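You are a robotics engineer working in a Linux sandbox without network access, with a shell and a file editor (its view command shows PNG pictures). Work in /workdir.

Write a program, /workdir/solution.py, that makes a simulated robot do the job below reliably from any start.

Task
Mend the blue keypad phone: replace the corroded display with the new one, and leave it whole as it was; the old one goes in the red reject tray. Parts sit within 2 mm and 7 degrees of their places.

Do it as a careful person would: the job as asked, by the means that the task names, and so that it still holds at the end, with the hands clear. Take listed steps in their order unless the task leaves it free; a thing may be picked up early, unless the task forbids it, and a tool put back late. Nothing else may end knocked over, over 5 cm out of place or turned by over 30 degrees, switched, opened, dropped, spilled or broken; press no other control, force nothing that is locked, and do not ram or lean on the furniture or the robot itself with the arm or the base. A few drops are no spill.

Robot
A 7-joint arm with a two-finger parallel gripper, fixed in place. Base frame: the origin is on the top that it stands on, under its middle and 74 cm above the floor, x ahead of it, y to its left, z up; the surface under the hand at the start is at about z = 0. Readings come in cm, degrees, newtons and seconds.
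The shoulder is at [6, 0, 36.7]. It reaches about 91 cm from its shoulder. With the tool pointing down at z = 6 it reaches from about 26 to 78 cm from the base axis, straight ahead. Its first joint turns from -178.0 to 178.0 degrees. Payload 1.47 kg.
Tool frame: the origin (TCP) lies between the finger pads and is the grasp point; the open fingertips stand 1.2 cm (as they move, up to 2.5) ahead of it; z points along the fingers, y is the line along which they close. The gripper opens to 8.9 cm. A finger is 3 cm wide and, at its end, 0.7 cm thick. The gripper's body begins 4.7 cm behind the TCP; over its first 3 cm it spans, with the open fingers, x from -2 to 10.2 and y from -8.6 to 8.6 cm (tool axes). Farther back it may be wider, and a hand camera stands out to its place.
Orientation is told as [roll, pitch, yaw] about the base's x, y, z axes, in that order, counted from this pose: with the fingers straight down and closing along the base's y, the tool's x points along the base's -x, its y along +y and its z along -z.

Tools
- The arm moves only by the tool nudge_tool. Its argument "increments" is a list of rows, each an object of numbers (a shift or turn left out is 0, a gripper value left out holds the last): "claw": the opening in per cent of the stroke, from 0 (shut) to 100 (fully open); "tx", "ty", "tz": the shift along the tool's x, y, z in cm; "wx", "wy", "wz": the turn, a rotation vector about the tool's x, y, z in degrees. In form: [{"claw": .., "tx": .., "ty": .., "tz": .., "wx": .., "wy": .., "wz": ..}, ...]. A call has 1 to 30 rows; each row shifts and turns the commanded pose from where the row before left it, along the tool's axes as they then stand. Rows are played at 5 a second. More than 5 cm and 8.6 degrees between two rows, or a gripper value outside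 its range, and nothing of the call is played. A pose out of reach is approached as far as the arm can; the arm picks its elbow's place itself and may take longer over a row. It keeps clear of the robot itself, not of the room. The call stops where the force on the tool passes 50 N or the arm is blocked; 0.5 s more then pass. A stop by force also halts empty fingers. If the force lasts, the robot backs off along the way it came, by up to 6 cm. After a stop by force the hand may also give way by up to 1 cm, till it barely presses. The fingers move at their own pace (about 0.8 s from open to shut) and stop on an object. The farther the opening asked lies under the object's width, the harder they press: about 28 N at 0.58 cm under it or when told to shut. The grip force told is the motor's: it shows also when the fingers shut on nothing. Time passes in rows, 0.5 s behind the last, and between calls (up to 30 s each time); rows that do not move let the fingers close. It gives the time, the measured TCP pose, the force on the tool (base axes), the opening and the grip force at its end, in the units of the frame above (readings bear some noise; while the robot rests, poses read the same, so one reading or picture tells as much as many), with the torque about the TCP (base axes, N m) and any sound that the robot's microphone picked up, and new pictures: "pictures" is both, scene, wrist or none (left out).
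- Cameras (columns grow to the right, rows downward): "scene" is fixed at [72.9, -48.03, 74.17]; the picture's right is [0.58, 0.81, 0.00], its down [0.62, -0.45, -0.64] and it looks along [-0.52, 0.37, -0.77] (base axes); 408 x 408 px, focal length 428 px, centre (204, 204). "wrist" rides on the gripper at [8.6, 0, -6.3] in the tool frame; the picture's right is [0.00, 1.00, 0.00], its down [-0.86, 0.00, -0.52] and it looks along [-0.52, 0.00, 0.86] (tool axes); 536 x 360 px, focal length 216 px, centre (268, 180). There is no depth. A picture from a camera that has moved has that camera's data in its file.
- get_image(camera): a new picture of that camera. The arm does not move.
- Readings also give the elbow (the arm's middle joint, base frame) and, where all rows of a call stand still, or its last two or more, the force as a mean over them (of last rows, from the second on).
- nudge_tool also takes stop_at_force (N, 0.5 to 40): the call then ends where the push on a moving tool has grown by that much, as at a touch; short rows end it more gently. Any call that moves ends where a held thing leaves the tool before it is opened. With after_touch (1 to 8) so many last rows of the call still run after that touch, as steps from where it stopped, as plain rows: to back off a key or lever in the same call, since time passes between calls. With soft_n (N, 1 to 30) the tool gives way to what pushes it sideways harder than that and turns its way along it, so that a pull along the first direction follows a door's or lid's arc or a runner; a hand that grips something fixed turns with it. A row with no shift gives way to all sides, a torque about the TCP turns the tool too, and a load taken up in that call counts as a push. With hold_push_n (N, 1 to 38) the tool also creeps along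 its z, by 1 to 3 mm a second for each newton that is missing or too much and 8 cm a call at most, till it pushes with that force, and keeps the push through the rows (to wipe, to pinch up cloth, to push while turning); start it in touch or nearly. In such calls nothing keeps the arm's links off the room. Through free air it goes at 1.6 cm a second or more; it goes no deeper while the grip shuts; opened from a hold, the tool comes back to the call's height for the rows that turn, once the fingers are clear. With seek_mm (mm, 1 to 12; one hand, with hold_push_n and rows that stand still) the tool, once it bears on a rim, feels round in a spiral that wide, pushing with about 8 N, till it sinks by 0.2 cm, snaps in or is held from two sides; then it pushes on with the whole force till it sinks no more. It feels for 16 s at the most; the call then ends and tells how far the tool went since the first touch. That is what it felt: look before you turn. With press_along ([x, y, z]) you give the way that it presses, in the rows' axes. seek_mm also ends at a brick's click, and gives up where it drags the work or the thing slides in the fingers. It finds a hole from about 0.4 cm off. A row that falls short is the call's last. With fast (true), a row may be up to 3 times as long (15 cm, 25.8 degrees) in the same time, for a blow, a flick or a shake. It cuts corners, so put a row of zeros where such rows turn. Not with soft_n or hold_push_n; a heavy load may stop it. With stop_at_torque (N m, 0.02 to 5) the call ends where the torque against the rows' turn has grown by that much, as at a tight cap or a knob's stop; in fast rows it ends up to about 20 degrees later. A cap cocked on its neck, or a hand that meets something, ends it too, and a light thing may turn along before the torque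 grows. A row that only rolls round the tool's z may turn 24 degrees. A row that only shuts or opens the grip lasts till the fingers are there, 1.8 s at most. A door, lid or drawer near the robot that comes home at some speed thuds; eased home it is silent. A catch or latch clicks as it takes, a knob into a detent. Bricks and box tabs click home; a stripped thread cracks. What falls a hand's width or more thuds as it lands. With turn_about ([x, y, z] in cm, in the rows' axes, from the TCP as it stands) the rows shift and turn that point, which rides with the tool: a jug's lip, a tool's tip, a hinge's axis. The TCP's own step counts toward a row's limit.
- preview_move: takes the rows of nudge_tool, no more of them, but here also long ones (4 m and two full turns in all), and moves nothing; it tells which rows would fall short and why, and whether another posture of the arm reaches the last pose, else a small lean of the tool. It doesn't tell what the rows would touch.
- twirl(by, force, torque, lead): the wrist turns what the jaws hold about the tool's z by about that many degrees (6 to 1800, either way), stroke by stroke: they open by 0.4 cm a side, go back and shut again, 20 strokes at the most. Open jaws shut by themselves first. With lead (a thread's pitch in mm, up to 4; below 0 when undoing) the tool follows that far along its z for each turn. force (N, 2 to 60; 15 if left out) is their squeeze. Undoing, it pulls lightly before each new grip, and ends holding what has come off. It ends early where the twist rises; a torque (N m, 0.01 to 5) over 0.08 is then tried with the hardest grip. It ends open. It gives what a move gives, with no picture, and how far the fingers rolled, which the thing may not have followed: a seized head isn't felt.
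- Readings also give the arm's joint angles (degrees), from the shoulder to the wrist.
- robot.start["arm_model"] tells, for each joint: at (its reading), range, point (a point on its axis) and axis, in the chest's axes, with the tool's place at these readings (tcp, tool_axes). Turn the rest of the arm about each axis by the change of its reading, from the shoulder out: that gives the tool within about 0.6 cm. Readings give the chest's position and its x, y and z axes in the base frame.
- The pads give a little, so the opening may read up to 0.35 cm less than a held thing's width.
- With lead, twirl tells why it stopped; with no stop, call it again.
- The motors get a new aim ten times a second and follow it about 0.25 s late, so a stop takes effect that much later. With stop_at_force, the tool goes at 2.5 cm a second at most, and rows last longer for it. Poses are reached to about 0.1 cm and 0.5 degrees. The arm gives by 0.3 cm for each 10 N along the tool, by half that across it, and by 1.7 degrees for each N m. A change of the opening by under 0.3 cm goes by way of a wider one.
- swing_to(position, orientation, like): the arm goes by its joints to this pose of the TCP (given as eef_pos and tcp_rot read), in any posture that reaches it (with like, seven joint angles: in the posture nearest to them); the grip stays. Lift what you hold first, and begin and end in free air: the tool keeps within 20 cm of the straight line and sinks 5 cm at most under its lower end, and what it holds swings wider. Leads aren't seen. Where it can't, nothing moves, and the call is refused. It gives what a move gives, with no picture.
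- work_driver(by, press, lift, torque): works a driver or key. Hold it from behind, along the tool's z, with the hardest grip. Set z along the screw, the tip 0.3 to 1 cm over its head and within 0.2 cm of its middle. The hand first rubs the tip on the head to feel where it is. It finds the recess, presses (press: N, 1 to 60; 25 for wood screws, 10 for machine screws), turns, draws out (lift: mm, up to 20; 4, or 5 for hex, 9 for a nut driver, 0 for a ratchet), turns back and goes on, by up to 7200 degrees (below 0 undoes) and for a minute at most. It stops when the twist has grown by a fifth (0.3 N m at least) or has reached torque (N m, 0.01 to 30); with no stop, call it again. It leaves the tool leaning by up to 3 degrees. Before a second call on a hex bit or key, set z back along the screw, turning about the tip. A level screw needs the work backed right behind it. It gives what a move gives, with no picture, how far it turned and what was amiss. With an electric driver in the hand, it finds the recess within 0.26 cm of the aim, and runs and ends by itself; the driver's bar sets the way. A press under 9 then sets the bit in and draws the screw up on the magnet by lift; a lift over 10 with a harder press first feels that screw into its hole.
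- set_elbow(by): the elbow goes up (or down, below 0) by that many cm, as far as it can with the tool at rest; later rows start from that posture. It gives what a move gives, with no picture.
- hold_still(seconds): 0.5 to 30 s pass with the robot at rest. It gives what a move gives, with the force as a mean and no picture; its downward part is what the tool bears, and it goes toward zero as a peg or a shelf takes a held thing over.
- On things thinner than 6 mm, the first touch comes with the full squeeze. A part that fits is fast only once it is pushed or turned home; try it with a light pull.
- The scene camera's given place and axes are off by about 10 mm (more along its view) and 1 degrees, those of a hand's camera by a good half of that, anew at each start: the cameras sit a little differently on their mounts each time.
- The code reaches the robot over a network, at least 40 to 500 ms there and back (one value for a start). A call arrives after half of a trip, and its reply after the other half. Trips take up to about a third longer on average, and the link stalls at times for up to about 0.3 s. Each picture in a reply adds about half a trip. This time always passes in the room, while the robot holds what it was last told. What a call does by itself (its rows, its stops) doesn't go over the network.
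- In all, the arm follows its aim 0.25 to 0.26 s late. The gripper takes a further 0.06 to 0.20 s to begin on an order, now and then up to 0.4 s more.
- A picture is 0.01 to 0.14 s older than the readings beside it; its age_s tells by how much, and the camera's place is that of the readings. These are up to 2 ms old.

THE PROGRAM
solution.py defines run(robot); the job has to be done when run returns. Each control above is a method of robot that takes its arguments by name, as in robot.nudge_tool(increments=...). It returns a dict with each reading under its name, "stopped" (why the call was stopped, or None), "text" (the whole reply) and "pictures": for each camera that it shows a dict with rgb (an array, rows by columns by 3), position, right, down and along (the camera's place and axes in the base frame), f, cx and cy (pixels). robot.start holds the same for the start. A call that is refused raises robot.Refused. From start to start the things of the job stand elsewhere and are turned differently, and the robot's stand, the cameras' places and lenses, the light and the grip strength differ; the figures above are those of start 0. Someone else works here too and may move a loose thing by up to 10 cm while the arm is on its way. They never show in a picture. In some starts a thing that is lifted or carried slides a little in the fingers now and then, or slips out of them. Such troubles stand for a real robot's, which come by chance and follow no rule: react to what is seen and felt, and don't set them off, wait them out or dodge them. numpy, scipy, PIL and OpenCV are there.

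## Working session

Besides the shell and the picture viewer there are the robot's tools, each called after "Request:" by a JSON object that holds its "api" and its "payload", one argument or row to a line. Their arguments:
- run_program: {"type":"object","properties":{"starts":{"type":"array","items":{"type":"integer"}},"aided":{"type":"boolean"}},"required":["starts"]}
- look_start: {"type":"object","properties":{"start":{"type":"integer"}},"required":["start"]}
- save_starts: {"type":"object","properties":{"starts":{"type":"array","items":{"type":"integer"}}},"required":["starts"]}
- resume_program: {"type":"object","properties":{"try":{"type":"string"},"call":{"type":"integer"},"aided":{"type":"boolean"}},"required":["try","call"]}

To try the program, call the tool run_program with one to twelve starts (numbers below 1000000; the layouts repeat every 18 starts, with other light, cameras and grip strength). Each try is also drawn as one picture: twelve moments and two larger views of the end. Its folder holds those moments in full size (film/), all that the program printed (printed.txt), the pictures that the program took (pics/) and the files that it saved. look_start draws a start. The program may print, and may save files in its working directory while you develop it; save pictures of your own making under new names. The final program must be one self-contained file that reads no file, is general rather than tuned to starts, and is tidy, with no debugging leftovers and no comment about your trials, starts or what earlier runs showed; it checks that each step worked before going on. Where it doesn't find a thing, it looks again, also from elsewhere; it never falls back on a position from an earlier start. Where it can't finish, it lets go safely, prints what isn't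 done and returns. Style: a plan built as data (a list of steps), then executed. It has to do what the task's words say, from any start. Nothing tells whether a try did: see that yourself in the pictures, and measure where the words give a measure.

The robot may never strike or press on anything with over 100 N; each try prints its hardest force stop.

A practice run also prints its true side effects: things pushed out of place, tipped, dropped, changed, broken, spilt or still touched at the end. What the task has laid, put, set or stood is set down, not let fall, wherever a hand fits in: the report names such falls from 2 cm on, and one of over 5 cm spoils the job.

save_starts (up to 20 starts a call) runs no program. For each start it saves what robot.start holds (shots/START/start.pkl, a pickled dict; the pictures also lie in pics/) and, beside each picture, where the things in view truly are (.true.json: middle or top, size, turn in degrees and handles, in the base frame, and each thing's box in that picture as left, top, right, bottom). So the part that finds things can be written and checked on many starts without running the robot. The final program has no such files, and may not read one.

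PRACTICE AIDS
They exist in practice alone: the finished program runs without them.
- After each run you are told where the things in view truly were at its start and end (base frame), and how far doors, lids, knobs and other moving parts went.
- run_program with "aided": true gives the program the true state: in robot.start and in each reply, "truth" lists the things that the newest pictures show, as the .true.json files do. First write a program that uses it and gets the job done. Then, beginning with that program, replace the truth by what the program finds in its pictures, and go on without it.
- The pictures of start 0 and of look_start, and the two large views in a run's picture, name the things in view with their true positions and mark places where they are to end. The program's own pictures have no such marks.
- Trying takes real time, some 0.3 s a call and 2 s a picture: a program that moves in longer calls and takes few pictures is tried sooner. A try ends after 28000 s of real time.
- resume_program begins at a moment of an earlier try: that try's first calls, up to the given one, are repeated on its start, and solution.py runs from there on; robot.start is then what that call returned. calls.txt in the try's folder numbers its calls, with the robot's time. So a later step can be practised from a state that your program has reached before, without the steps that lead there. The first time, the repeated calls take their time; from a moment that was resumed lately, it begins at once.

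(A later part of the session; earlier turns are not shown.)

```bash
cd /workdir; cat src/p2.py; cat dev/wrap.py; cat dev/ed.py; cat dev/show.sh; cat dev/t24.py
```

```text
# ---------------------------------------------------------------- seeing

# Ranges of log(red / green), log(blue / green) and log brightness, counted from the table top's,
# then the width of the fade beyond them and the weight of that colour as evidence.
PALETTE = {
    "table": ((-0.03, 0.05), (-0.07, 0.04), (-0.9, 0.3), 0.04, 1.0),
    "paper": ((-0.09, 0.0), (0.06, 0.19), (-0.45, 0.7), 0.04, 1.0),
    "light": ((-0.1, 0.0), (0.06, 0.22), (-0.8, 0.7), 0.06, 1.0),
    "grey": ((-0.12, -0.03), (0.12, 0.26), (-0.95, 0.1), 0.06, 1.0),
    "dark": ((-0.18, 0.0), (0.12, 0.4), (-3.0, -0.85), 0.1, 1.0),
    "blue": ((-0.6, -0.26), (0.45, 0.9), (-1.7, 0.1), 0.12, 1.5),
    "purple": ((0.03, 0.5), (0.3, 1.0), (-1.7, 0.1), 0.1, 2.0),
    "red": ((0.4, 1.5), (-0.15, 0.25), (-1.9, 0.1), 0.15, 1.5),
    "orange": ((0.27, 0.6), (-1.4, -0.15), (-1.2, 0.3), 0.1, 3.0),
    "rust": ((0.14, 0.4), (-0.35, -0.05), (-1.5, -0.4), 0.06, 1.0),
    "verdigris": ((-0.55, -0.18), (-0.08, 0.16), (-1.4, -0.1), 0.06, 1.0),
}
TABLE_TONE = np.array([0.08, -0.2, 5.15])
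FAINT_EDGE = 0.035
REACH = 85


def tones(rgb):
    logs = np.log(rgb + 8.0)
    return np.dstack([logs[..., 0] - logs[..., 1], logs[..., 2] - logs[..., 1], logs.mean(axis=2)])


def sample(image, pixels, method=cv2.INTER_LINEAR):
    """Values of an image at a 2-D array of pixel places; zero outside it."""
    return cv2.remap(image, (pixels - 0.5).astype(np.float32), None, method)


class Camera:
    """What has been learnt about a camera: the error of its given pose and the table's tone in it."""

    def __init__(self):
        self.error = np.eye(4)
        self.table = TABLE_TONE.copy()


class View:
    """One picture, with the maps that poses are judged by."""

    def __init__(self, picture, camera):
        self.camera = camera
        self.given = np.eye(4)
        self.given[:3, :3] = Rotation.from_matrix(
            np.array([picture[axis] for axis in ("right", "down", "along")]).T).as_matrix()
        self.given[:3, 3] = picture["position"]
        self.focal, self.centre = picture["f"], np.array([picture["cx"], picture["cy"]])
        self.rgb = cv2.GaussianBlur(np.asarray(picture["rgb"], np.float32), (0, 0), 0.6)
        self.tones = tones(self.rgb)
        self.open = np.ones(self.rgb.shape[:2], np.float32)
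        self.maps = {}

    @property
    def frame(self):
        return self.given @ self.camera.error

    def project(self, points, frame=np.eye(4), eye=None):
        seen = place(inverse(self.frame if eye is None else eye) @ frame, points)
        return np.where(seen[..., 2:] > 0.5,
                        self.centre + self.focal * seen[..., :2] / np.maximum(seen[..., 2:], 0.5), -99.0)

    def lift(self, pixels, height):
        """Points at the given heights that show at these pixels; nan where there are none."""
        rays = np.c_[(pixels - self.centre) / self.focal, np.ones(len(pixels))] @ self.frame[:3, :3].T
        reach = (height - self.frame[2, 3]) / np.where(rays[:, 2] < -0.05, rays[:, 2], np.nan)
        return self.frame[:3, 3] + rays * reach[:, None]

    def hide(self, corners, margin):
        """Leave out the part of the picture that a convex body covers."""
        seen = place(inverse(self.frame), corners)
        ahead, behind = seen[seen[:, 2] > 0.5, None], seen[seen[:, 2] <= 0.5]
        if not len(ahead):
            return
        cuts = ahead + (behind - ahead) * ((0.5 - ahead[..., 2]) / (behind - ahead)[..., 2])[..., None]
        seen = np.concatenate([ahead[:, 0], cuts.reshape(-1, 3)])
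        hull = cv2.convexHull(np.round(self.centre + self.focal * seen[:, :2] / seen[:, 2:]).astype(np.int32))
        cv2.fillConvexPoly(self.open, hull, 0)
        cv2.polylines(self.open, [hull], True, 0, 2 * margin + 1)
        self.maps.clear()

    def learn_table(self, phone):
        """Take the table's tone from a ring around the phone's fixture."""
        ring = np.array([(x, y, 0) for x, y, _, _ in rim(PLATE._replace(x=(-12, 12), y=(-8, 8)), 0.5)])
        pixels = self.project(ring, phone)
        found = sample(self.tones, pixels[None])[0]
        found = found[self.shows(pixels) & (np.abs(found - TABLE_TONE) < [0.2, 0.25, 1.0]).all(axis=1)]
        if len(found) > 20:
            self.camera.table = np.median(found, axis=0)
            self.maps.clear()

    def shows(self, pixels):
        return sample(self.open, pixels[None])[0] > 0.99

    def reference(self):
        """Tone of the table top in this picture, whose exposure may differ from the last one's."""
        if "reference" not in self.maps:
            alike = np.abs(self.tones[..., :2] - self.camera.table[:2]).max(axis=2) < 0.04
            level = np.percentile(self.tones[alike, 2], 65) if alike.mean() > 0.03 else self.camera.table[2]
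            self.maps["reference"] = np.r_[self.camera.table[:2], level].astype(np.float32)
        return self.maps["reference"]

    def share(self, colour):
        """From 0 to 1, how well each pixel matches a colour."""
        if colour == "stained":
            stains = np.maximum(self.share("rust"), self.share("verdigris"))
            return cv2.dilate(cv2.blur(stains, (2, 2)), np.ones((7, 7)))
        *ranges, fade, _ = PALETTE[colour]
        low, high = np.array(ranges, np.float32).T + self.reference()
        beyond = np.maximum(low - self.tones, self.tones - high) * np.float32([1, 1, 0.3])
        return np.clip(1 - beyond.max(axis=2) / fade, 0, 1)

    def evidence(self, colour, blur):
        """From -1 to 1, how much each pixel speaks for a colour; 0 where the hand is in the way."""
        if (colour, blur) not in self.maps:
            self.maps[colour, blur] = cv2.GaussianBlur((2 * self.share(colour) - 1) * self.open, (0, 0), blur)
        return self.maps[colour, blur]

    def contrast(self, blur):
        """Products of the picture's gradients (xx, xy, yy), which give the contrast across any line."""
        if blur not in self.maps:
            smooth = cv2.GaussianBlur(self.rgb, (0, 0), blur) * (1 + blur) / np.exp(self.reference()[2]) / 2
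            down, right = np.gradient(smooth, axis=(0, 1))
            products = np.dstack([(a * b).mean(axis=2) for a, b in ((right, right), (right, down), (down, down))])
            self.maps[blur] = np.where(self.open[..., None] > 0, products,
                                       np.float32([1, 0, 1]) * FAINT_EDGE ** 2).astype(np.float32)
        return self.maps[blur]


def visible_edges(shape, frame, view):
    """Indices of the edge points that a view shows, with their pixels and the edges' normals there."""
    pixels = view.project(shape.edges, frame)
    run = view.project(shape.edges + 0.05 * shape.along, frame) - pixels
    normals = run[:, ::-1] * [1, -1] / np.maximum(np.linalg.norm(run, axis=1, keepdims=True), 1e-9)
    other_end = view.project(shape.edges + shape.wall[:, None] * shape.frame[:3, 2], frame)
    wall_pixels = np.abs(((other_end - pixels) * normals).sum(axis=1))
    facing = ((place(inverse(frame), view.frame[None, :3, 3]) - shape.edges) * shape.outward).sum(axis=1) > 0
    seen = (shape.wall <= 0) | (facing & (wall_pixels > 3.5))
    index = np.flatnonzero(seen & view.shows(pixels + 3 * normals) & view.shows(pixels - 3 * normals))
    return index, pixels[index], normals[index]


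def colour_score(shape, frames, view, blur):
    pixels = view.project(shape.spots, frames)
    total, weights = 0.0, 0.0
    for colour in np.unique(shape.colours):
        chosen = shape.colours == colour
        weight = PALETTE[colour][-1] if colour in PALETTE else 1.0
        total = total + weight * sample(view.evidence(colour, blur), pixels[:, chosen]).sum(axis=1)
        weights += weight * chosen.sum()
    return total / weights


def edge_score(shape, frames, view, blur):
    """Mean contrast, from 0 to 1, across the edges; the first frame decides which of them show."""
    index, _, normals = visible_edges(shape, frames[0], view)
    if len(index) < 8:
        return np.zeros(len(frames))
    products = sample(view.contrast(blur), view.project(shape.edges[index], frames))
    mix = np.c_[normals[:, 0] ** 2, 2 * normals[:, 0] * normals[:, 1], normals[:, 1] ** 2]
    strength = np.sqrt(np.maximum((products * mix).sum(axis=2), 0))
    return (strength / (strength + FAINT_EDGE)).mean(axis=1)


def match(shape, frames, views, blur):
    """How well a shape in each of these poses explains the views: about 1 if it is there, 0 if not."""
    return np.mean([0.5 * colour_score(shape, frames, view, blur) + edge_score(shape, frames, view, blur)
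                    for view in views], axis=0)


def climb(shape, start, views, spread, rounds=8, count=250):
    """Random search around a pose, narrowing round by round."""
    best, cover = np.zeros(6), np.diag(np.square(spread))
    for blur in np.geomspace(3.0, 0.8, 3).repeat(rounds // 3 + 1)[-rounds:]:
        trials = RANDOM.multivariate_normal(best, cover, count)
        trials[0] = best
        scores = match(shape, start @ twist(trials), views, blur) - 0.002 * np.square(trials / spread).sum(axis=1)
        elite = trials[np.argsort(-scores)[:count // 12]]
        best = elite[:count // 25].mean(axis=0)
        cover = 0.8 * (elite - best).T @ (elite - best) / len(elite) + 0.15 * cover
    return start @ twist(best)


def measure_edges(shape, frame, view, reach):
    """Edge points of the shape, with the places and normals of the picture's edges next to them."""
    index, pixels, normals = visible_edges(shape, frame, view)
    keep = shape.sharp[index]
    index, pixels, normals = index[keep], pixels[keep], normals[keep]
    if not len(index):
        return index, pixels, normals
    steps = np.arange(-reach - 1, reach + 1.01, 0.25)
    lines = pixels[:, None] + steps[:, None] * normals[:, None]
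    sideways = (normals[:, ::-1] * [1, -1])[:, None]
    profile = np.mean([sample(view.rgb, lines + s * sideways, cv2.INTER_CUBIC) for s in (-1.5, 0, 1.5)], axis=0)
    slope = np.linalg.norm(profile[:, 4:] - profile[:, :-4], axis=2) / np.exp(view.reference()[2])
    before, middle, after, steps = slope[:, :-2], slope[:, 1:-1], slope[:, 2:], steps[3:-3]
    merit = np.where((middle >= before) & (middle > after), middle * np.exp(-np.square(steps / reach)), 0)
    row, peak = np.arange(len(index)), merit.argmax(axis=1)
    bend = np.minimum((before - 2 * middle + after)[row, peak], -1e-9)
    shift = steps[peak] + 0.125 * np.clip((before - after)[row, peak] / bend, -1, 1)
    keep = merit[row, peak] > FAINT_EDGE
    return index[keep], (pixels + shift[:, None] * normals)[keep], normals[keep]


def edge_errors(shape, frame, view, measured, eye=None):
    index, pixels, normals = measured
    return ((view.project(shape.edges[index], frame, eye) - pixels) * normals).sum(axis=1)


def polish(shape, frame, views, prior, spread):
    """Least-squares fit of the edges, held to a prior pose as firmly as its spread says."""
    for reach in (2.5, 2.0, 1.5):
        measured = [measure_edges(shape, frame, view, reach) for view in views]

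        def errors(step):
            trial = frame @ twist(step)
            misses = np.concatenate([edge_errors(shape, trial, *pair) for pair in zip(views, measured)])
            return np.r_[misses / np.sqrt(np.hypot(misses, 0.5) / 0.5), offset(prior, trial) / spread]

        frame = frame @ twist(least_squares(errors, np.zeros(6), x_scale=[1, 1, 1, 10, 10, 10], max_nfev=8).x)
    return frame


def quality(shape, frame, views):
    return match(shape, frame[None], views, 0.8)[0]


def track(shape, start, views, spread):
    """Pose of a shape that should be near the given one, and how well it matches there."""
    frame = polish(shape, climb(shape, start, views, np.array(spread)), views, start, np.array(spread))
    return frame, quality(shape, frame, views)


def guesses(shape, view, heights, count=4000):
    """Level poses, turned at random, that put the shape's telling colour where the view has it."""
    _, blobs = cv2.connectedComponents((view.evidence(shape.clue, 0.8) > 0.2).astype(np.uint8))
    rows, columns = np.nonzero(blobs)
    if not len(rows):
        return np.zeros((0, 4, 4))
    odds = np.bincount(blobs.ravel())[blobs[rows, columns]] ** -0.5
    chosen = RANDOM.choice(len(rows), count, p=odds / odds.sum())
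    frames = twist(np.outer(RANDOM.uniform(-180, 180, count), [0, 0, 0, 0, 0, 1]))
    arms = np.einsum("kij,kj->ki", frames[:, :3, :3], RANDOM.choice(shape.spots[shape.colours == shape.clue], count))
    levels = RANDOM.choice(heights, count) + arms[:, 2]
    frames[:, :3, 3] = view.lift(np.c_[columns[chosen], rows[chosen]] + 0.5, levels) - arms
    return frames[np.hypot(frames[:, 0, 3], frames[:, 1, 3]) < REACH]


def search(shape, view, heights, spread, count=3):
    """Likely poses of a shape anywhere in a view, best first, each with its quality."""
    trials, found = guesses(shape, view, heights), []
    if not len(trials):
        return found
    trials = trials[np.argsort(-colour_score(shape, trials, view, 2.0))[:150]].repeat(12, axis=0)
    trials = trials @ twist(RANDOM.normal(size=(len(trials), 6)) * spread)
    trials = trials[np.argsort(-colour_score(shape, trials, view, 1.5))]
    while len(trials) and len(found) < count:
        first = trials[0]
        found.append(track(shape, first, [view], spread))
        near = np.linalg.norm(trials[:, :2, 3] - first[:2, 3], axis=1) < np.ptp(shape.spots[:, 1])
        trials = trials[~near | (trials[:, :3, 0] @ first[:3, 0] < 0.7)]
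    return sorted(found, key=lambda result: -result[1])


def calibrate(views, phone):
    """Fit the camera's error and the phone's pose to views from several sides; gives the pose."""
    camera, slack = views[0].camera, np.array([0.6, 0.6, 0.6, 0.8, 0.8, 0.8])
    frames = [track(PHONE, phone, [view], (0.8, 0.8, 0.5, 1, 1, 2))[0] for view in views]
    for _ in range(3):
        measured = [measure_edges(PHONE, frame, view, 1.5) for frame, view in zip(frames, views)]

        def errors(step):
            error, trial = camera.error @ twist(step[:6]), phone @ pose(step[6], step[7], yaw=step[8])
            misses = [edge_errors(PHONE, trial, view, edges, view.given @ error)
                      for view, edges in zip(views, measured)]
            return np.concatenate([*misses, 0.3 * offset(np.eye(4), error) / slack])

        step = least_squares(errors, np.zeros(9), loss="soft_l1", f_scale=0.4).x
        camera.error, phone = camera.error @ twist(step[:6]), phone @ pose(step[6], step[7], yaw=step[8])
        frames = [phone] * len(views)
    return phone


# ======== DEV HARNESS
import pickle, time, traceback, functools
np.set_printoptions(precision=2, suppress=True, linewidth=200)
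_LOG = open('log.txt', 'w'); _T0 = time.process_time(); _S = dict(t=0, n=0, W={}, m=None, depth=0)
_print = print
def log(*a): _print('[%5.0f c%3d cpu%4.0f]' % (_S['t'], _S['n'], time.process_time() - _T0), *a, file=_LOG, flush=True)
def print(*a): log('PRINT', *a); _print(*a)
NAMES = {id(COVER): 'blue battery cover', id(HOUSING): 'grey inner housing', id(BOARD): 'red circuit board', id(OLD_DISPLAY): 'corroded display',
         id(NEW_DISPLAY): 'new display', id(TRAY): 'red reject tray', id(LEAFLET): 'leaflet', id(PHONE): 'phone fascia'}
def PF(F):
    m = _S['m']; P = m.bench.phone.frame if m and m.bench.phone.frame is not None else np.eye(4)
    G = inverse(P) @ F; return '(%.2f %.2f %.2f yaw %.1f tilt %.1f)' % (*G[:3, 3], heading(G), tilt(G))
def TR(shape):
    t = _S['W'].get(NAMES.get(id(shape)))
    return '' if not t else 'TRUE ' + PF(pose(*t['centre'][:2], t['foot_top_z'][0], yaw=t['yaw']))[:-9] + 'tilt %s)' % t['tilt']
class Spy:
    def __init__(s, r): s.r = r; s.start = r.start; s.Refused = r.Refused
    def __getattr__(s, name):
        def call(**k):
            if name == 'nudge_tool' and 'inject' in globals(): 
                o = inject(s, k)
                if o: return o
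            j0, e0 = (_S['m'].arm.joints, _S['m'].arm.elbow_height) if _S['m'] else (0, 0)
            o = getattr(s.r, name)(**k); _S['n'] += name != 'preview_move'; _S['t'] = o.get('t', _S['t'])
            for t in o.get('truth') or []: _S['W'][t['name']] = t
            extra = [x for x in o['text'].split('\n') if x.startswith(('heard', 'the '))]
            if name == 'preview_move':
                if 'would fall short' in o: log('      preview', len(k['increments']), o['would fall short'][:110])
            elif name == 'nudge_tool':
                if extra or (o['stopped'] and 'changed by' not in o['stopped']): log('      EVENT', o['stopped'], extra)
            elif name == 'set_elbow': log('      ELBOW', j0.round(), e0, '->', np.array(o['joint angles']).round(), o['elbow'], extra or '', offset(_S['m'].arm.pose, pose(*o['eef_pos']))[:3])
            elif name == 'swing_to': log('      swing', np.array(k['like']).round(), np.array(o['joint angles']).round(), extra or '')
            elif name == 'get_image':
                m = _S['m']; log('      picture', k['camera'], extra or '')
                pickle.dump(dict(pic=o['pictures'][k['camera']], truth=o.get('truth'), pose=m.arm.pose, width=m.arm.width, error=m.arm.wrist.error, table=m.arm.wrist.table,
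                                 things={t.name: t.frame for t in m.bench.things}, load=m.load and (m.load.part.name, m.load.held)), open('%03d.pkl' % _S['n'], 'wb'))
            return o
        return call
def _wrap(owner, name, after=None, before=None):
    f = getattr(owner, name) if owner else globals()[name]
    @functools.wraps(f)
    def g(*a, **k):
        if before: before(*a, **k)
        _S['depth'] += name in ('search', 'calibrate')
        try: r = f(*a, **k)
        finally: _S['depth'] -= name in ('search', 'calibrate')
        if after: after(r, *a, **k)
        return r
    setattr(owner, name, g) if owner else globals().__setitem__(name, g)
_wrap(None, 'track', lambda r, sh, st, v, sp: _S['depth'] or log('    track', NAMES.get(id(sh)), len(v), 'q %.2f' % r[1], PF(r[0]), 'from', PF(st), TR(sh)))
_wrap(None, 'search', lambda r, sh, *a: log('    search', NAMES.get(id(sh)), ' '.join('%.2f %s' % (q, PF(F)) for F, q in r), TR(sh)))
_wrap(None, 'calibrate', lambda r, v, p: log('    calibrate', len(v), offset(np.eye(4), v[0].camera.error), 'phone', r[:3, 3], heading(r), 'q', [round(quality(PHONE, r, [x]), 2) for x in v],
      'dir', [round(quality(COVER, r @ pose(z=3.3, yaw=y), v[1:]), 3) for y in (0, 180)], v[0].camera.table))
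_wrap(Mender, 'choose', lambda r, m, part, t: log('  choose', part.name, type(t).__name__, r and (tuple(r[0].grip), r[0].opening, 'psi %.0f' % polar(part.frame @ r[0].frame)[5], type(r[2]).__name__)))
_wrap(Mender, 'carry', lambda r, m, t: log('  carried to', PF(r), 'at', PF(m.arm.pose @ m.load.held)))
_wrap(Mender, 'look_at', lambda r, m, p, h, a=None: log('  look_at', PF(pose(*p)), h, r and (PF(m.arm.pose), 'psi %.0f' % polar(m.arm.pose)[5])))
_wrap(Mender, 'close_up', lambda r, m, p, e: log('  close_up', offset(e, r), 'vs seen', p.seat.seen is not None and offset(p.seat.seen, r), 'in tool', offset(m.arm.pose @ DOWN, r), 'w', m.arm.width))
_wrap(Mender, 'press_home', lambda r, m, p, w: log('  pressed', r))
_wrap(Mender, 'note', lambda r, m, t, f, v: log('    noted', t.name, PF(t.frame), TR(t.shape)))
_wrap(Mender, 'drive', lambda r, m, w: log('      joints', m.arm.joints.round()))
_wrap(InPhone, 'miss', lambda r, t, f: log('    miss', np.array(r), offset(t.part.seat.seen, f)))
_wrap(Arm, 'line_up', lambda r, a, g, h: log('    lined', offset(g, a.pose @ h)))
_wrap(Arm, 'sink', lambda r, a, d, f=2.5: d > .31 and log('    sink', r, 'F', f, 'z %.2f' % a.pose[2, 3]))
_wrap(Arm, 'feel', lambda r, a, g, d, b, f=2.5: log('    feel', r, 'F', f, 'miss', (inverse(_S['m'].bench.phone.frame)[:3, :3] @ (a.pose[:3, 3] - g[:3, 3])), _S['m'].load and PF(a.pose @ _S['m'].load.held)))
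_wrap(Mender, '__init__', None, lambda m, r: _S.__setitem__('m0', m))
_init = Mender.__init__
def _i(m, r): _init(m, r); _S['m'] = m
Mender.__init__ = _i
_run = run
def run(robot):
    try: _run(Spy(robot))
    except Exception: log(traceback.format_exc()); _print(traceback.format_exc()[-1500:])
    log('END')
_wrap(Arm, 'reach_in', lambda r, a, g: log('    reach_in', r, offset(g, a.pose)))
_wrap(Arm, 'set_opening', lambda r, a, w, p=0: abs(a.width - w) > .2 and log('    opening', w, a.width))

def sub(path, old, new, count=1):
    path='/workdir/src/'+path+'.py'; s=open(path).read()
    assert s.count(old)==count, (path, old, s.count(old))
    open(path,'w').write(s.replace(old,new))
def between(path, a, b, new):
    path='/workdir/src/'+path+'.py'; s=open(path).read(); assert s.count(a)==1,(a,s.count(a)); i=s.index(a); j=s.index(b,i) if b else len(s)
    open(path,'w').write(s[:i]+new+s[j:])
#!/bin/bash
# brief log of one run
grep -v "picture\|  track\|  search\|joints\|look_at\|Done:\|preview" /workdir/runs/$1/log.txt | sed 's/np.float64//g; s/ cpu *[0-9]*\]/]/; s/  */ /g; s/stopped in row [0-9]*: the force on the tool changed.*as the tool got//; s/; the commanded pose is now the measured one//' | cut -c1-${2:-200}
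from t9 import *
from kin import Kin
import os
np.set_printoptions(precision=0,suppress=True,linewidth=220)
for i in sorted(map(int,os.listdir('/workdir/shots'))):
    if not os.path.exists('/workdir/shots/%d/start.pkl'%i): continue
    s=pickle.load(open('/workdir/shots/%d/start.pkl'%i,'rb'))
    W=lay(i%18); P=tpose(W['blue battery cover'],0)
    class R: start=s
    a=Arm(R); st=polar(a.pose); g=polar(P@DOWN)
    loc=lambda p: place(inverse(P),np.array([p],float))[0]
    e=np.array(s['elbow']); path=[loc((pose(6,0)@pose(yaw=d)@pose(-6,0)@np.r_[e,1])[:3]) for d in np.linspace(0,g[0]-st[0],10)]
    print(i,i%18,'J',np.array(s['joint angles']),'tool',loc(s['eef_pos']),'polar',st,'goal b %.0f'%g[0],'elbow',loc(e),'max y %.0f'%max(p[1] for p in path),'sh',loc([6,0,0])[:2], 'WOUND' if a.is_wound() else '')
```

```bash
cd /workdir; ls runs | tail -12; dev/show.sh 041_start46 200 | head -80
```

```text
040_start32
040_start33
041_start36
041_start38
041_start40
041_start43
041_start45
041_start46
041_start47
041_start52
041_start53
041_start63
[ 6 c 2] ELBOW [-60. -96. 47. 134. 61. 124. 111.] 37.12 -> [-60. -96. 47. 134. 61. 124. 112.] [-5.66, 27.42, 37.54] [-0.06 -0.03 0.02]
[ 9 c 4] ELBOW [-57. -98. 46. 135. 62. 126. 78.] 36.52 -> [-57. -98. 46. 135. 62. 126. 78.] [-6.89, 26.71, 36.52] [ 0. 0.01 -0.02]
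[ 12 c 6] ELBOW [ -57. -100. 47. 136. 63. 126. 33.] 35.27 -> [ -57. -100. 47. 136. 63. 126. 33.] [-6.9, 26.97, 35.27] [-0. -0.03 0.02]
[ 15 c 8] ELBOW [ -56. -100. 48. 137. 64. 125. -11.] 35.21 -> [ -56. -100. 48. 137. 64. 125. -11.] [-7.31, 26.54, 35.21] [-0. -0.01 0.03]
[ 18 c 10] ELBOW [ -55. -100. 49. 138. 64. 124. -56.] 34.56 -> [ -55. -100. 49. 138. 64. 124. -55.] [-7.65, 26.42, 34.66] [ 0. 0.01 -0.03]
[ 19 c 12] ELBOW [ -55. -101. 49. 138. 64. 124. -65.] 34.65 -> [ -55. -101. 49. 138. 64. 124. -65.] [-7.84, 26.21, 34.47] [-0.01 0.01 0. ]
[ 25 c 16] ELBOW [ -43. -104. 74. 151. 83. 109. -57.] 31.18 -> [ -43. -104. 74. 151. 83. 109. -57.] [-11.46, 23.25, 31.18] [ 0.05 -0.01 -0.01]
[ 25 c 17] calibrate 2 [ 0.06 0.48 -0.75 -0.48 0.05 -0.03] phone [24.85 17.56 0. ] 45.35639761137489 q [(1.1), (1.05)] dir [(0.855), (0.964)] [ 0.09 -0.21 5.1 ]
[ 27 c 18] PRINT Trying again: the phone could not be measured.
[ 29 c 20] ELBOW [ -44. -103. 74. 151. 82. 110. -57.] 31.57 -> [ -44. -103. 74. 151. 82. 110. -57.] [-11.35, 23.28, 31.57] [-0. -0.03 0.01]
[ 29 c 21] calibrate 2 [ 0.13 0.36 -0.83 -0.47 0.18 -0.12] phone [25.07 17.59 0. ] 45.51720016060774 q [(1.1), (1.05)] dir [(0.867), (0.968)] [ 0.09 -0.21 5.1 ]
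[ 32 c 22] PRINT Stopped: the phone could not be measured.
[ 32 c 22] PRINT Not done: measure the phone and the room around it; find the new display; find the reject tray; take off the battery cover; take out the inner housing with the battery; lift out the c
[ 32 c 22] END
```

```bash
cd /workdir; cat runs/041_start46/log.txt | cut -c1-260 | head -70; cd dev; python t24.py 2>&1 | cut -c1-220; cat kin.py
```

```text
[    0 c  0 cpu   2]     search phone fascia 0.94 (24.44 17.18 -0.03 yaw -134.6 tilt 0.2) 0.93 (24.44 17.17 -0.03 yaw 45.4 tilt 0.3) 
[    0 c  0 cpu   3]     search phone fascia 1.05 (22.76 18.43 -0.05 yaw -135.2 tilt 0.1) 1.05 (22.76 18.42 -0.05 yaw 44.9 tilt 0.3) 
[    6 c  2 cpu   3]       ELBOW [-60. -96.  47. 134.  61. 124. 111.] 37.12 -> [-60. -96.  47. 134.  61. 124. 112.] [-5.66, 27.42, 37.54]  [-0.06 -0.03  0.02]
[    9 c  4 cpu   3]       ELBOW [-57. -98.  46. 135.  62. 126.  78.] 36.52 -> [-57. -98.  46. 135.  62. 126.  78.] [-6.89, 26.71, 36.52]  [ 0.    0.01 -0.02]
[   12 c  6 cpu   3]       ELBOW [ -57. -100.   47.  136.   63.  126.   33.] 35.27 -> [ -57. -100.   47.  136.   63.  126.   33.] [-6.9, 26.97, 35.27]  [-0.   -0.03  0.02]
[   15 c  8 cpu   3]       ELBOW [ -56. -100.   48.  137.   64.  125.  -11.] 35.21 -> [ -56. -100.   48.  137.   64.  125.  -11.] [-7.31, 26.54, 35.21]  [-0.   -0.01  0.03]
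[   18 c 10 cpu   3]       ELBOW [ -55. -100.   49.  138.   64.  124.  -56.] 34.56 -> [ -55. -100.   49.  138.   64.  124.  -55.] [-7.65, 26.42, 34.66]  [ 0.    0.01 -0.03]
[   19 c 12 cpu   3]       ELBOW [ -55. -101.   49.  138.   64.  124.  -65.] 34.65 -> [ -55. -101.   49.  138.   64.  124.  -65.] [-7.84, 26.21, 34.47]  [-0.01  0.01  0.  ]
[   19 c 12 cpu   3]       joints [ -55. -101.   49.  138.   64.  124.  -65.]
[   20 c 14 cpu   3]       picture wrist 
[   20 c 14 cpu   4]     search phone fascia 0.99 (25.10 18.00 0.07 yaw 45.6 tilt 0.4) 0.98 (25.10 18.01 0.10 yaw -134.4 tilt 0.3) 0.67 (25.21 18.37 -0.04 yaw 36.0 tilt 0.4) 0.59 (21.78 -23.53 -0.01 yaw 51.6 tilt 0.0) TRUE (24.70 17.70 1.60 yaw -135.0 tilt 0)
[   20 c 14 cpu   6]     search leaflet 0.88 (0.30 -12.10 0.02 yaw -179.3 tilt 0.4) 0.52 (20.23 -12.05 0.09 yaw -178.6 tilt 0.2) 0.41 (1.12 -23.69 0.08 yaw 30.9 tilt 0.4) 0.40 (-35.66 -21.31 0.03 yaw -28.8 tilt 0.3) TRUE (-0.68 -22.34 0.00 yaw 179.4 tilt 0)
[   20 c 14 cpu   6] PRINT Done: find the phone.
[   25 c 16 cpu   6]       ELBOW [ -43. -104.   74.  151.   83.  109.  -57.] 31.18 -> [ -43. -104.   74.  151.   83.  109.  -57.] [-11.46, 23.25, 31.18]  [ 0.05 -0.01 -0.01]
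[   25 c 16 cpu   6]       joints [ -43. -104.   74.  151.   83.  109.  -57.]
[   25 c 17 cpu   6]       picture wrist 
[   25 c 17 cpu   6]       preview 8 row 7, 8 (row 7: the arm would meet the robot's body; short by 0.8 cm and 8.0 degrees; another posture of the 
[   25 c 17 cpu   6]       preview 12 row 12 (row 12: the arm would meet the robot's body; short by 1.4 cm and 1.0 degrees; another posture of the a
[   25 c 17 cpu   6]       preview 12 row 12 (row 12: the arm would meet the robot's body; short by 3.3 cm and 0.0 degrees; another posture of the a
[   25 c 17 cpu   6]       preview 8 row 7, 8 (row 7: the arm would meet the robot's body; short by 0.8 cm and 8.0 degrees; another posture of the 
[   25 c 17 cpu   6]       preview 4 row 3, 4 (row 3: the arm would meet the robot's body; short by 3.9 cm and 0.0 degrees; another posture of the 
[   25 c 17 cpu   6]       preview 6 row 5, 6 (row 5: the arm would meet the robot's body; short by 1.9 cm and 0.0 degrees; another posture of the 
[   25 c 17 cpu   6]       preview 5 row 2, 3, 4, 5 (row 2: the arm would meet the robot's body; short by 1.0 cm and 0.0 degrees; another posture o
[   25 c 17 cpu   6]       preview 4 row 3, 4 (row 3: the arm would meet the robot's body; short by 3.9 cm and 0.0 degrees; another posture of the 
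[   25 c 17 cpu   6]       preview 8 row 4, 5, 6, 7, 8 (row 4: the arm would meet the robot's body; short by 1.1 cm and 11.0 degrees; another postu
[   25 c 17 cpu   6]       preview 12 row 10, 11, 12 (row 10: the arm would meet the robot's body; short by 1.0 cm and 1.0 degrees; another posture 
[   25 c 17 cpu   6]       preview 12 row 10, 11, 12 (row 10: the arm would meet the robot's body; short by 1.9 cm and 2.0 degrees; another posture 
[   25 c 17 cpu   6]       preview 8 row 4, 5, 6, 7, 8 (row 4: the arm would meet the robot's body; short by 1.1 cm and 11.0 degrees; another postu
[   25 c 17 cpu   7]     calibrate 2 [ 0.06  0.48 -0.75 -0.48  0.05 -0.03] phone [24.85 17.56  0.  ] 45.35639761137489 q [np.float64(1.1), np.float64(1.05)] dir [np.float64(0.855), np.float64(0.964)] [ 0.09 -0.21  5.1 ]
[   27 c 18 cpu   7] PRINT Trying again: the phone could not be measured.
[   29 c 20 cpu   7]       ELBOW [ -44. -103.   74.  151.   82.  110.  -57.] 31.57 -> [ -44. -103.   74.  151.   82.  110.  -57.] [-11.35, 23.28, 31.57]  [-0.   -0.03  0.01]
[   29 c 20 cpu   7]       joints [ -44. -103.   74.  151.   82.  110.  -57.]
[   29 c 21 cpu   7]       picture wrist 
[   29 c 21 cpu   7]       preview 8 row 7, 8 (row 7: the arm would meet the robot's body; short by 1.3 cm and 12.0 degrees; another posture of the
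[   29 c 21 cpu   7]       preview 12 row 11, 12 (row 11: the arm would meet the robot's body; short by 0.6 cm and 0.0 degrees; another posture of t
[   29 c 21 cpu   7]       preview 12 row 12 (row 12: the arm would meet the robot's body; short by 4.2 cm and 0.0 degrees; another posture of the a
[   29 c 21 cpu   7]       preview 8 row 7, 8 (row 7: the arm would meet the robot's body; short by 1.3 cm and 12.0 degrees; another posture of the
[   29 c 21 cpu   7]       preview 4 row 3, 4 (row 3: the arm would meet the robot's body; short by 3.9 cm and 0.0 degrees; another posture of the 
[   29 c 21 cpu   7]       preview 6 row 5, 6 (row 5: the arm would meet the robot's body; short by 1.9 cm and 0.0 degrees; another posture of the 
[   29 c 21 cpu   7]       preview 7 row 6, 7 (row 6: the arm would meet the robot's body; short by 1.8 cm and 0.0 degrees; another posture of the 
[   29 c 21 cpu   7]       preview 4 row 3, 4 (row 3: the arm would meet the robot's body; short by 3.9 cm and 0.0 degrees; another posture of the 
[   29 c 21 cpu   7]       preview 8 row 4, 5, 6, 7, 8 (row 4: the arm would meet the robot's body; short by 1.1 cm and 11.0 degrees; another postu
[   29 c 21 cpu   7]       preview 12 row 10, 11, 12 (row 10: the arm would meet the robot's body; short by 0.9 cm and 0.0 degrees; another posture 
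[   29 c 21 cpu   7]       preview 12 row 10, 11, 12 (row 10: the arm would meet the robot's body; short by 2.3 cm and 3.0 degrees; another posture 
[   29 c 21 cpu   7]       preview 8 row 4, 5, 6, 7, 8 (row 4: the arm would meet the robot's body; short by 1.1 cm and 11.0 degrees; another postu
[   29 c 21 cpu   8]     calibrate 2 [ 0.13  0.36 -0.83 -0.47  0.18 -0.12] phone [25.07 17.59  0.  ] 45.51720016060774 q [np.float64(1.1), np.float64(1.05)] dir [np.float64(0.867), np.float64(0.968)] [ 0.09 -0.21  5.1 ]
[   32 c 22 cpu   8] PRINT Stopped: the phone could not be measured.
[   32 c 22 cpu   8] PRINT Not done: measure the phone and the room around it; find the new display; find the reject tray; take off the battery cover; take out the inner housing with the battery; lift out the circuit board; put the corroded display in the reje
[   32 c 22 cpu   8] END
0 0 J [-47. -22.   5. 152.   2.  50. 136.] tool [ -5. -12.  25.] polar [ -42.   33.   25.   -0.    0. -138.] goal b -19 elbow [-33.  15.  66.] max y 15 sh [-29.  10.] 
1 1 J [-105.  -53.   70.  128.   50.   82.  124.] tool [-10. -29.  31.] polar [ -16.   41.   31.   -0.    0. -163.] goal b -65 elbow [ 33. -31.  56.] max y -29 sh [26. -9.] WOUND
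2 2 J [-105.  -13.    5.  127.    1.   66.   80.] tool [-3. 19. 35.] polar [-99.  41.  35.   0.   0. -81.] goal b -79 elbow [ 21. -16.  66.] max y -16 sh [ 21. -14.] 
3 3 J [-116.   -9.    4.  133.    1.   56.   68.] tool [ 4. 23. 29.] polar [-111.   41.   29.    0.    0.  -69.] goal b -79 elbow [ 20. -14.  66.] max y -14 sh [ 21. -14.] 
4 4 J [  57.  -27.  -24.  144.  -12.   62. -140.] tool [-10. -27.  31.] polar [ 30.  34.  31.  -0.  -0. 150.] goal b -28 elbow [22. -1. 65.] max y -1 sh [ 19. -10.] 
5 5 J [-80.  11.  -5. 107.   1.  61.  94.] tool [-19.  20.  30.] polar [-85.  52.  30.  -0.   0. -95.] goal b -79 elbow [12. -8. 64.] max y -8 sh [ 21. -14.] 
6 6 J [  46.  -17.    7.  142.    2.   56. -128.] tool [-15. -11.  29.] polar [ 54.  37.  29.  -0.   0. 126.] goal b 30 elbow [24. -6. 66.] max y -6 sh [21. -6.] 
7 7 J [-92. -13.   5. 130.   1.  64.  92.] tool [-9. 13. 33.] polar [-87.  40.  33.  -0.   0. -93.] goal b -79 elbow [ 22. -16.  66.] max y -15 sh [ 21. -14.] 
8 8 J [-84. -21.   5. 137.   2.  64. 100.] tool [-5. 11. 33.] polar [ -78.   36.   33.   -0.    0. -102.] goal b -65 elbow [ 29. -13.  66.] max y -12 sh [26. -9.] 
9 9 J [  70.    4.    6.  124.   -0.   52. -104.] tool [-14. -24.  26.] polar [ 75.  47.  26.  -0.  -0. 105.] goal b 43 elbow [20. -4. 65.] max y -0 sh [26. -1.] 
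10 10 J [  58.  -32.  -26.  141.  -15.   70. -140.] tool [-5.  9. 34.] polar [ 27.  33.  34.  -0.  -0. 153.] goal b 43 elbow [37.  4. 64.] max y 7 sh [26. -1.] 
11 11 J [-106.  -18.    6.  133.    2.   65.   78.] tool [  2. -10.  34.] polar [-100.   38.   34.    0.    0.  -80.] goal b -83 elbow [-39.  -3.  66.] max y -3 sh [-35.  -4.] 
12 12 J [-45.  -6.   6. 128.   1.  58. 140.] tool [-17. -13.  30.] polar [ -39.   43.   30.   -0.    0. -141.] goal b -65 elbow [ 23. -10.  67.] max y -9 sh [26. -9.] 
13 13 J [-109.  -13.    3.  128.    1.   65.   74.] tool [ 6. 26. 34.] polar [-105.   40.   34.    0.    0.  -75.] goal b -65 elbow [ 26. -11.  66.] max y -10 sh [26. -9.] 
14 14 J [-78.   4.  -2. 125.   0.  51. 100.] tool [-12.  13.  26.] polar [ -80.   46.   26.    0.    0. -100.] goal b -74 elbow [ 20. -10.  65.] max y -10 sh [ 26. -14.] 
15 15 J [-78. -21.   5. 143.   2.  58. 106.] tool [-6.  7. 30.] polar [ -73.   35.   30.    0.    0. -107.] goal b -65 elbow [ 30. -12.  66.] max y -12 sh [26. -9.] 
16 16 J [  94.  -38.  -64.  130.  -36.   72. -132.] tool [ 8.  3. 32.] polar [ 19.  39.  32.  -0.  -0. 161.] goal b 19 elbow [-23. -26.  61.] max y -26 sh [-29. -10.] WOUND
17 17 J [-56. -30.   6. 148.   3.  62. 127.] tool [ 4. 19. 31.] polar [ -50.   31.   31.   -0.    0. -130.] goal b -12 elbow [ 29. -14.  65.] max y -8 sh [24. -5.] 
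46 10 J [-74. -54.  52. 136.  39.  85. 138.] tool [ 4. 24. 35.] polar [  -4.   33.   35.    0.    0. -176.] goal b 43 elbow [ 12. -17.  57.] max y -17 sh [26. -1.] WOUND
100 10 J [  50.   -2.    7.  121.    0.   60. -124.] tool [-19. -10.  31.] polar [ 57.  46.  31.  -0.  -0. 123.] goal b 43 elbow [21. -2. 66.] max y -1 sh [26. -1.] 
101 11 J [-64.  -3.   1. 126.   0.  57. 117.] tool [ 4. 16. 29.] polar [ -63.   44.   29.   -0.    0. -117.] goal b -83 elbow [-32.  -2.  66.] max y -2 sh [-35.  -4.] 
102 12 J [-82.  -7.   4. 129.   1.  58. 102.] tool [-10.  14.  30.] polar [ -78.   42.   30.   -0.    0. -102.] goal b -65 elbow [24. -8. 66.] max y -8 sh [26. -9.] 
103 13 J [-74. -23.   4. 139.   2.  64. 109.] tool [-6.  5. 33.] polar [ -70.   35.   33.   -0.    0. -110.] goal b -65 elbow [ 32. -13.  66.] max y -12 sh [26. -9.] 
104 14 J [-70.   4.  -2. 120.   0.  56. 107.] tool [-17.   8.  28.] polar [ -72.   48.   28.   -0.    0. -108.] goal b -74 elbow [ 19. -11.  66.] max y -11 sh [ 26. -14.] 
105 15 J [-94. -18.   6. 134.   2.  63.  90.] tool [-2. 17. 33.] polar [-88.  38.  33.   0.   0. -92.] goal b -65 elbow [ 28. -12.  66.] max y -11 sh [26. -9.] 
106 16 J [-107.  -51.   71.  128.   48.   79.  122.] tool [  9. -24.  30.] polar [ -19.   41.   30.    0.    0. -160.] goal b 19 elbow [-18.   9.  57.] max y 12 sh [-29. -10.] WOUND
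107 17 J [-58. -14.  36. 132.   9.  59. 152.] tool [-14.   9.  31.] polar [ -20.   40.   31.    0.    0. -160.] goal b -12 elbow [23. -9. 66.] max y -9 sh [24. -5.] 
108 0 J [  89.  -35.  -68.  131.  -35.   68. -140.] tool [11. 18. 30.] polar [ 11.  40.  30.   0.  -0. 169.] goal b -19 elbow [-24.  -5.  62.] max y -5 sh [-29.  10.] WOUND
109 1 J [-106.  -52.   69.  127.   48.   81.  123.] tool [-10. -27.  31.] polar [ -18.   41.   31.   -0.    0. -162.] goal b -65 elbow [ 32. -31.  56.] max y -29 sh [26. -9.] WOUND
110 2 J [-90.  -8.   4. 141.   1.  47.  93.] tool [-9. 12. 24.] polar [-86.  39.  24.  -0.   0. -94.] goal b -79 elbow [ 20. -14.  66.] max y -14 sh [ 21. -14.] 
111 3 J [-20.   8.  -7. 122.   1.  50. 152.] tool [-25. -29.  24.] polar [ -27.   48.   24.    0.    0. -153.] goal b -79 elbow [ 12. -18.  65.] max y -9 sh [ 21. -14.] 
112 4 J [  57.  -34.  -30.  150.  -19.   61. -139.] tool [ -9. -23.  29.] polar [ 25.  31.  29.  -0.  -0. 155.] goal b -28 elbow [24.  2. 64.] max y 2 sh [ 19. -10.] 
113 5 J [-85. -23.   5. 140.   2.  63.  99.] tool [-8.  5. 32.] polar [ -79.   35.   32.   -0.    0. -101.] goal b -79 elbow [ 26. -19.  66.] max y -19 sh [ 21. -14.] 
114 6 J [  63.    2.    6.  130.   -0.   48. -110.] tool [-20. -24.  24.] polar [ 69.  44.  24.  -0.   0. 111.] goal b 30 elbow [15. -8. 66.] max y -4 sh [21. -6.] 
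115 7 J [-79.   7.  -2. 112.   0.  61.  99.] tool [-20.  15.  30.] polar [-81.  50.  30.  -0.   0. -99.] goal b -79 elbow [13. -9. 65.] max y -9 sh [ 21. -14.] 
116 8 J [-53. -14.   5. 129.   1.  65. 132.] tool [-14.  -8.  34.] polar [ -47.   40.   34.    0.    0. -133.] goal b -65 elbow [ 28. -10.  66.] max y -10 sh [26. -9.] 
118 10 J [  56.    4.    6.  112.   -0.   64. -118.] tool [-21. -15.  33.] polar [ 62.  49.  33.  -0.   0. 118.] goal b 43 elbow [19. -2. 65.] max y -0 sh [26. -1.] 
119 11 J [-107.    9.   -3.  106.    0.   65.   70.] tool [ 14. -21.  32.] polar [-109.   52.   32.    0.    0.  -71.] goal b -83 elbow [-26.  -7.  65.] max y -3 sh [-35.  -4.] 
120 12 J [-50. -11.   4. 135.   1.  56. 134.] tool [-14.  -9.  29.] polar [ -46.   40.   29.   -0.    0. -134.] goal b -65 elbow [ 26. -10.  66.] max y -10 sh [26. -9.] 
121 13 J [-100.  -12.    6.  131.    1.   60.   85.] tool [-1. 21. 32.] polar [-94.  40.  32.   0.   0. -86.] goal b -65 elbow [ 26. -10.  66.] max y -10 sh [26. -9.] 
122 14 J [-52.   7.  -3. 121.   0.  52. 124.] tool [-22.  -6.  26.] polar [ -55.   48.   26.   -0.    0. -125.] goal b -74 elbow [ 17. -13.  65.] max y -10 sh [ 26. -14.] 
123 15 J [-48.   6.  -3. 124.   0.  50. 129.] tool [-21.  -4.  25.] polar [ -51.   47.   25.    0.    0. -129.] goal b -65 elbow [18. -8. 65.] max y -7 sh [26. -9.] 
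124 16 J [ -90.   46.  109.  126.  -44.   78. -142.] tool [12. -8. 32.] polar [  2.  41.  32.  -0.  -0. 178.] goal b 19 elbow [-24. -30.  58.] max y -28 sh [-29. -10.] WOUND
125 17 J [  50.  -41.  -43.  138.  -27.   76. -158.] tool [-9. -3. 35.] polar [  -3.   33.   35.    0.   -0. -177.] goal b -12 elbow [31. 10. 61.] max y 10 sh [24. -5.] WOUND
126 0 J [ -71.   42.   87.  120.  -47.   66. -142.] tool [18. 13. 25.] polar [  4.  47.  25.  -0.  -0. 176.] goal b -19 elbow [-18.  -7.  58.] max y -7 sh [-29.  10.] WOUND
127 1 J [-69.  10.  -6. 114.   1.  55. 104.] tool [-18.  16.  27.] polar [ -75.   51.   27.   -0.    0. -105.] goal b -65 elbow [17. -4. 64.] max y -4 sh [26. -9.] 
128 2 J [-103.   -2.    1.  120.    0.   62.   78.] tool [-4. 24. 32.] polar [-102.   46.   32.    0.    0.  -78.] goal b -79 elbow [ 18. -10.  66.] max y -10 sh [ 21. -14.] 
129 3 J [-90. -11.   4. 125.   1.  66.  94.] tool [-11.  13.  35.] polar [-85.  42.  35.  -0.   0. -95.] goal b -79 elbow [ 20. -14.  66.] max y -14 sh [ 21. -14.] 
130 4 J [-77. -12.   4. 145.   1.  47. 105.] tool [ 9. 26. 24.] polar [ -74.   37.   24.    0.    0. -106.] goal b -28 elbow [ 19. -11.  66.] max y -11 sh [ 19. -10.] 
131 5 J [-71. -15.   5. 134.   2.  61. 114.] tool [-16.  -1.  32.] polar [ -65.   39.   32.   -0.    0. -115.] goal b -79 elbow [ 23. -16.  67.] max y -16 sh [ 21. -14.] 
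132 6 J [  36.   -6.    1.  134.    0.   52. -143.] tool [-20.   0.  27.] polar [ 37.  41.  27.  -0.  -0. 143.] goal b 30 elbow [19. -6. 66.] max y -5 sh [21. -6.] 
133 7 J [-102.  -10.    4.  138.    1.   53.   82.] tool [-3. 17. 27.] polar [-97.  39.  27.   0.   0. -83.] goal b -79 elbow [ 20. -14.  66.] max y -14 sh [ 21. -14.] 
134 8 J [-74. -16.   4. 146.   1.  50. 109.] tool [-7.  6. 25.] polar [ -70.   36.   25.   -0.    0. -110.] goal b -65 elbow [ 28. -11.  67.] max y -11 sh [26. -9.] 
135 9 J [  51.  -10.    7.  140.    2.   50. -124.] tool [-12.  -9.  26.] polar [ 58.  39.  26.  -0.  -0. 122.] goal b 43 elbow [26. -1. 66.] max y -1 sh [26. -1.] 
136 10 J [ 84. -17.   6. 137.   2.  60. -91.] tool [ -0. -28.  31.] polar [91. 38. 31. -0.  0. 89.] goal b 43 elbow [29.  1. 66.] max y 1 sh [26. -1.] 
137 11 J [-91.   4.  -2. 121.   0.  55.  86.] tool [12. -7. 27.] polar [-93.  47.  27.   0.   0. -87.] goal b -83 elbow [-28.  -4.  65.] max y -3 sh [-35.  -4.] 
import numpy as np
from scipy.spatial.transform import Rotation as Rot
class Kin:
    def __init__(s,start):
        m=start['arm_model']; s.at=np.array(m['at']); s.lim=np.array(m['range'])
        s.pt=np.array(m['point'])+[0,0,36.7]; s.ax=np.array(m['axis']); s.ax/=np.linalg.norm(s.ax,axis=1)[:,None]
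        s.tcp=np.array(m['tcp'])+[0,0,36.7]; s.Rt=np.array(m['tool_axes']).T
    def fk(s,q):
        R=np.eye(3);t=np.zeros(3);P=[];A=[]
        for i in range(7):
            P.append(R@s.pt[i]+t);A.append(R@s.ax[i])
            r=Rot.from_rotvec(s.ax[i]*np.radians(q[i]-s.at[i])).as_matrix()
            t=t+R@(s.pt[i]-r@s.pt[i]);R=R@r
        return R@s.tcp+t,R@s.Rt,np.array(P),np.array(A)
```

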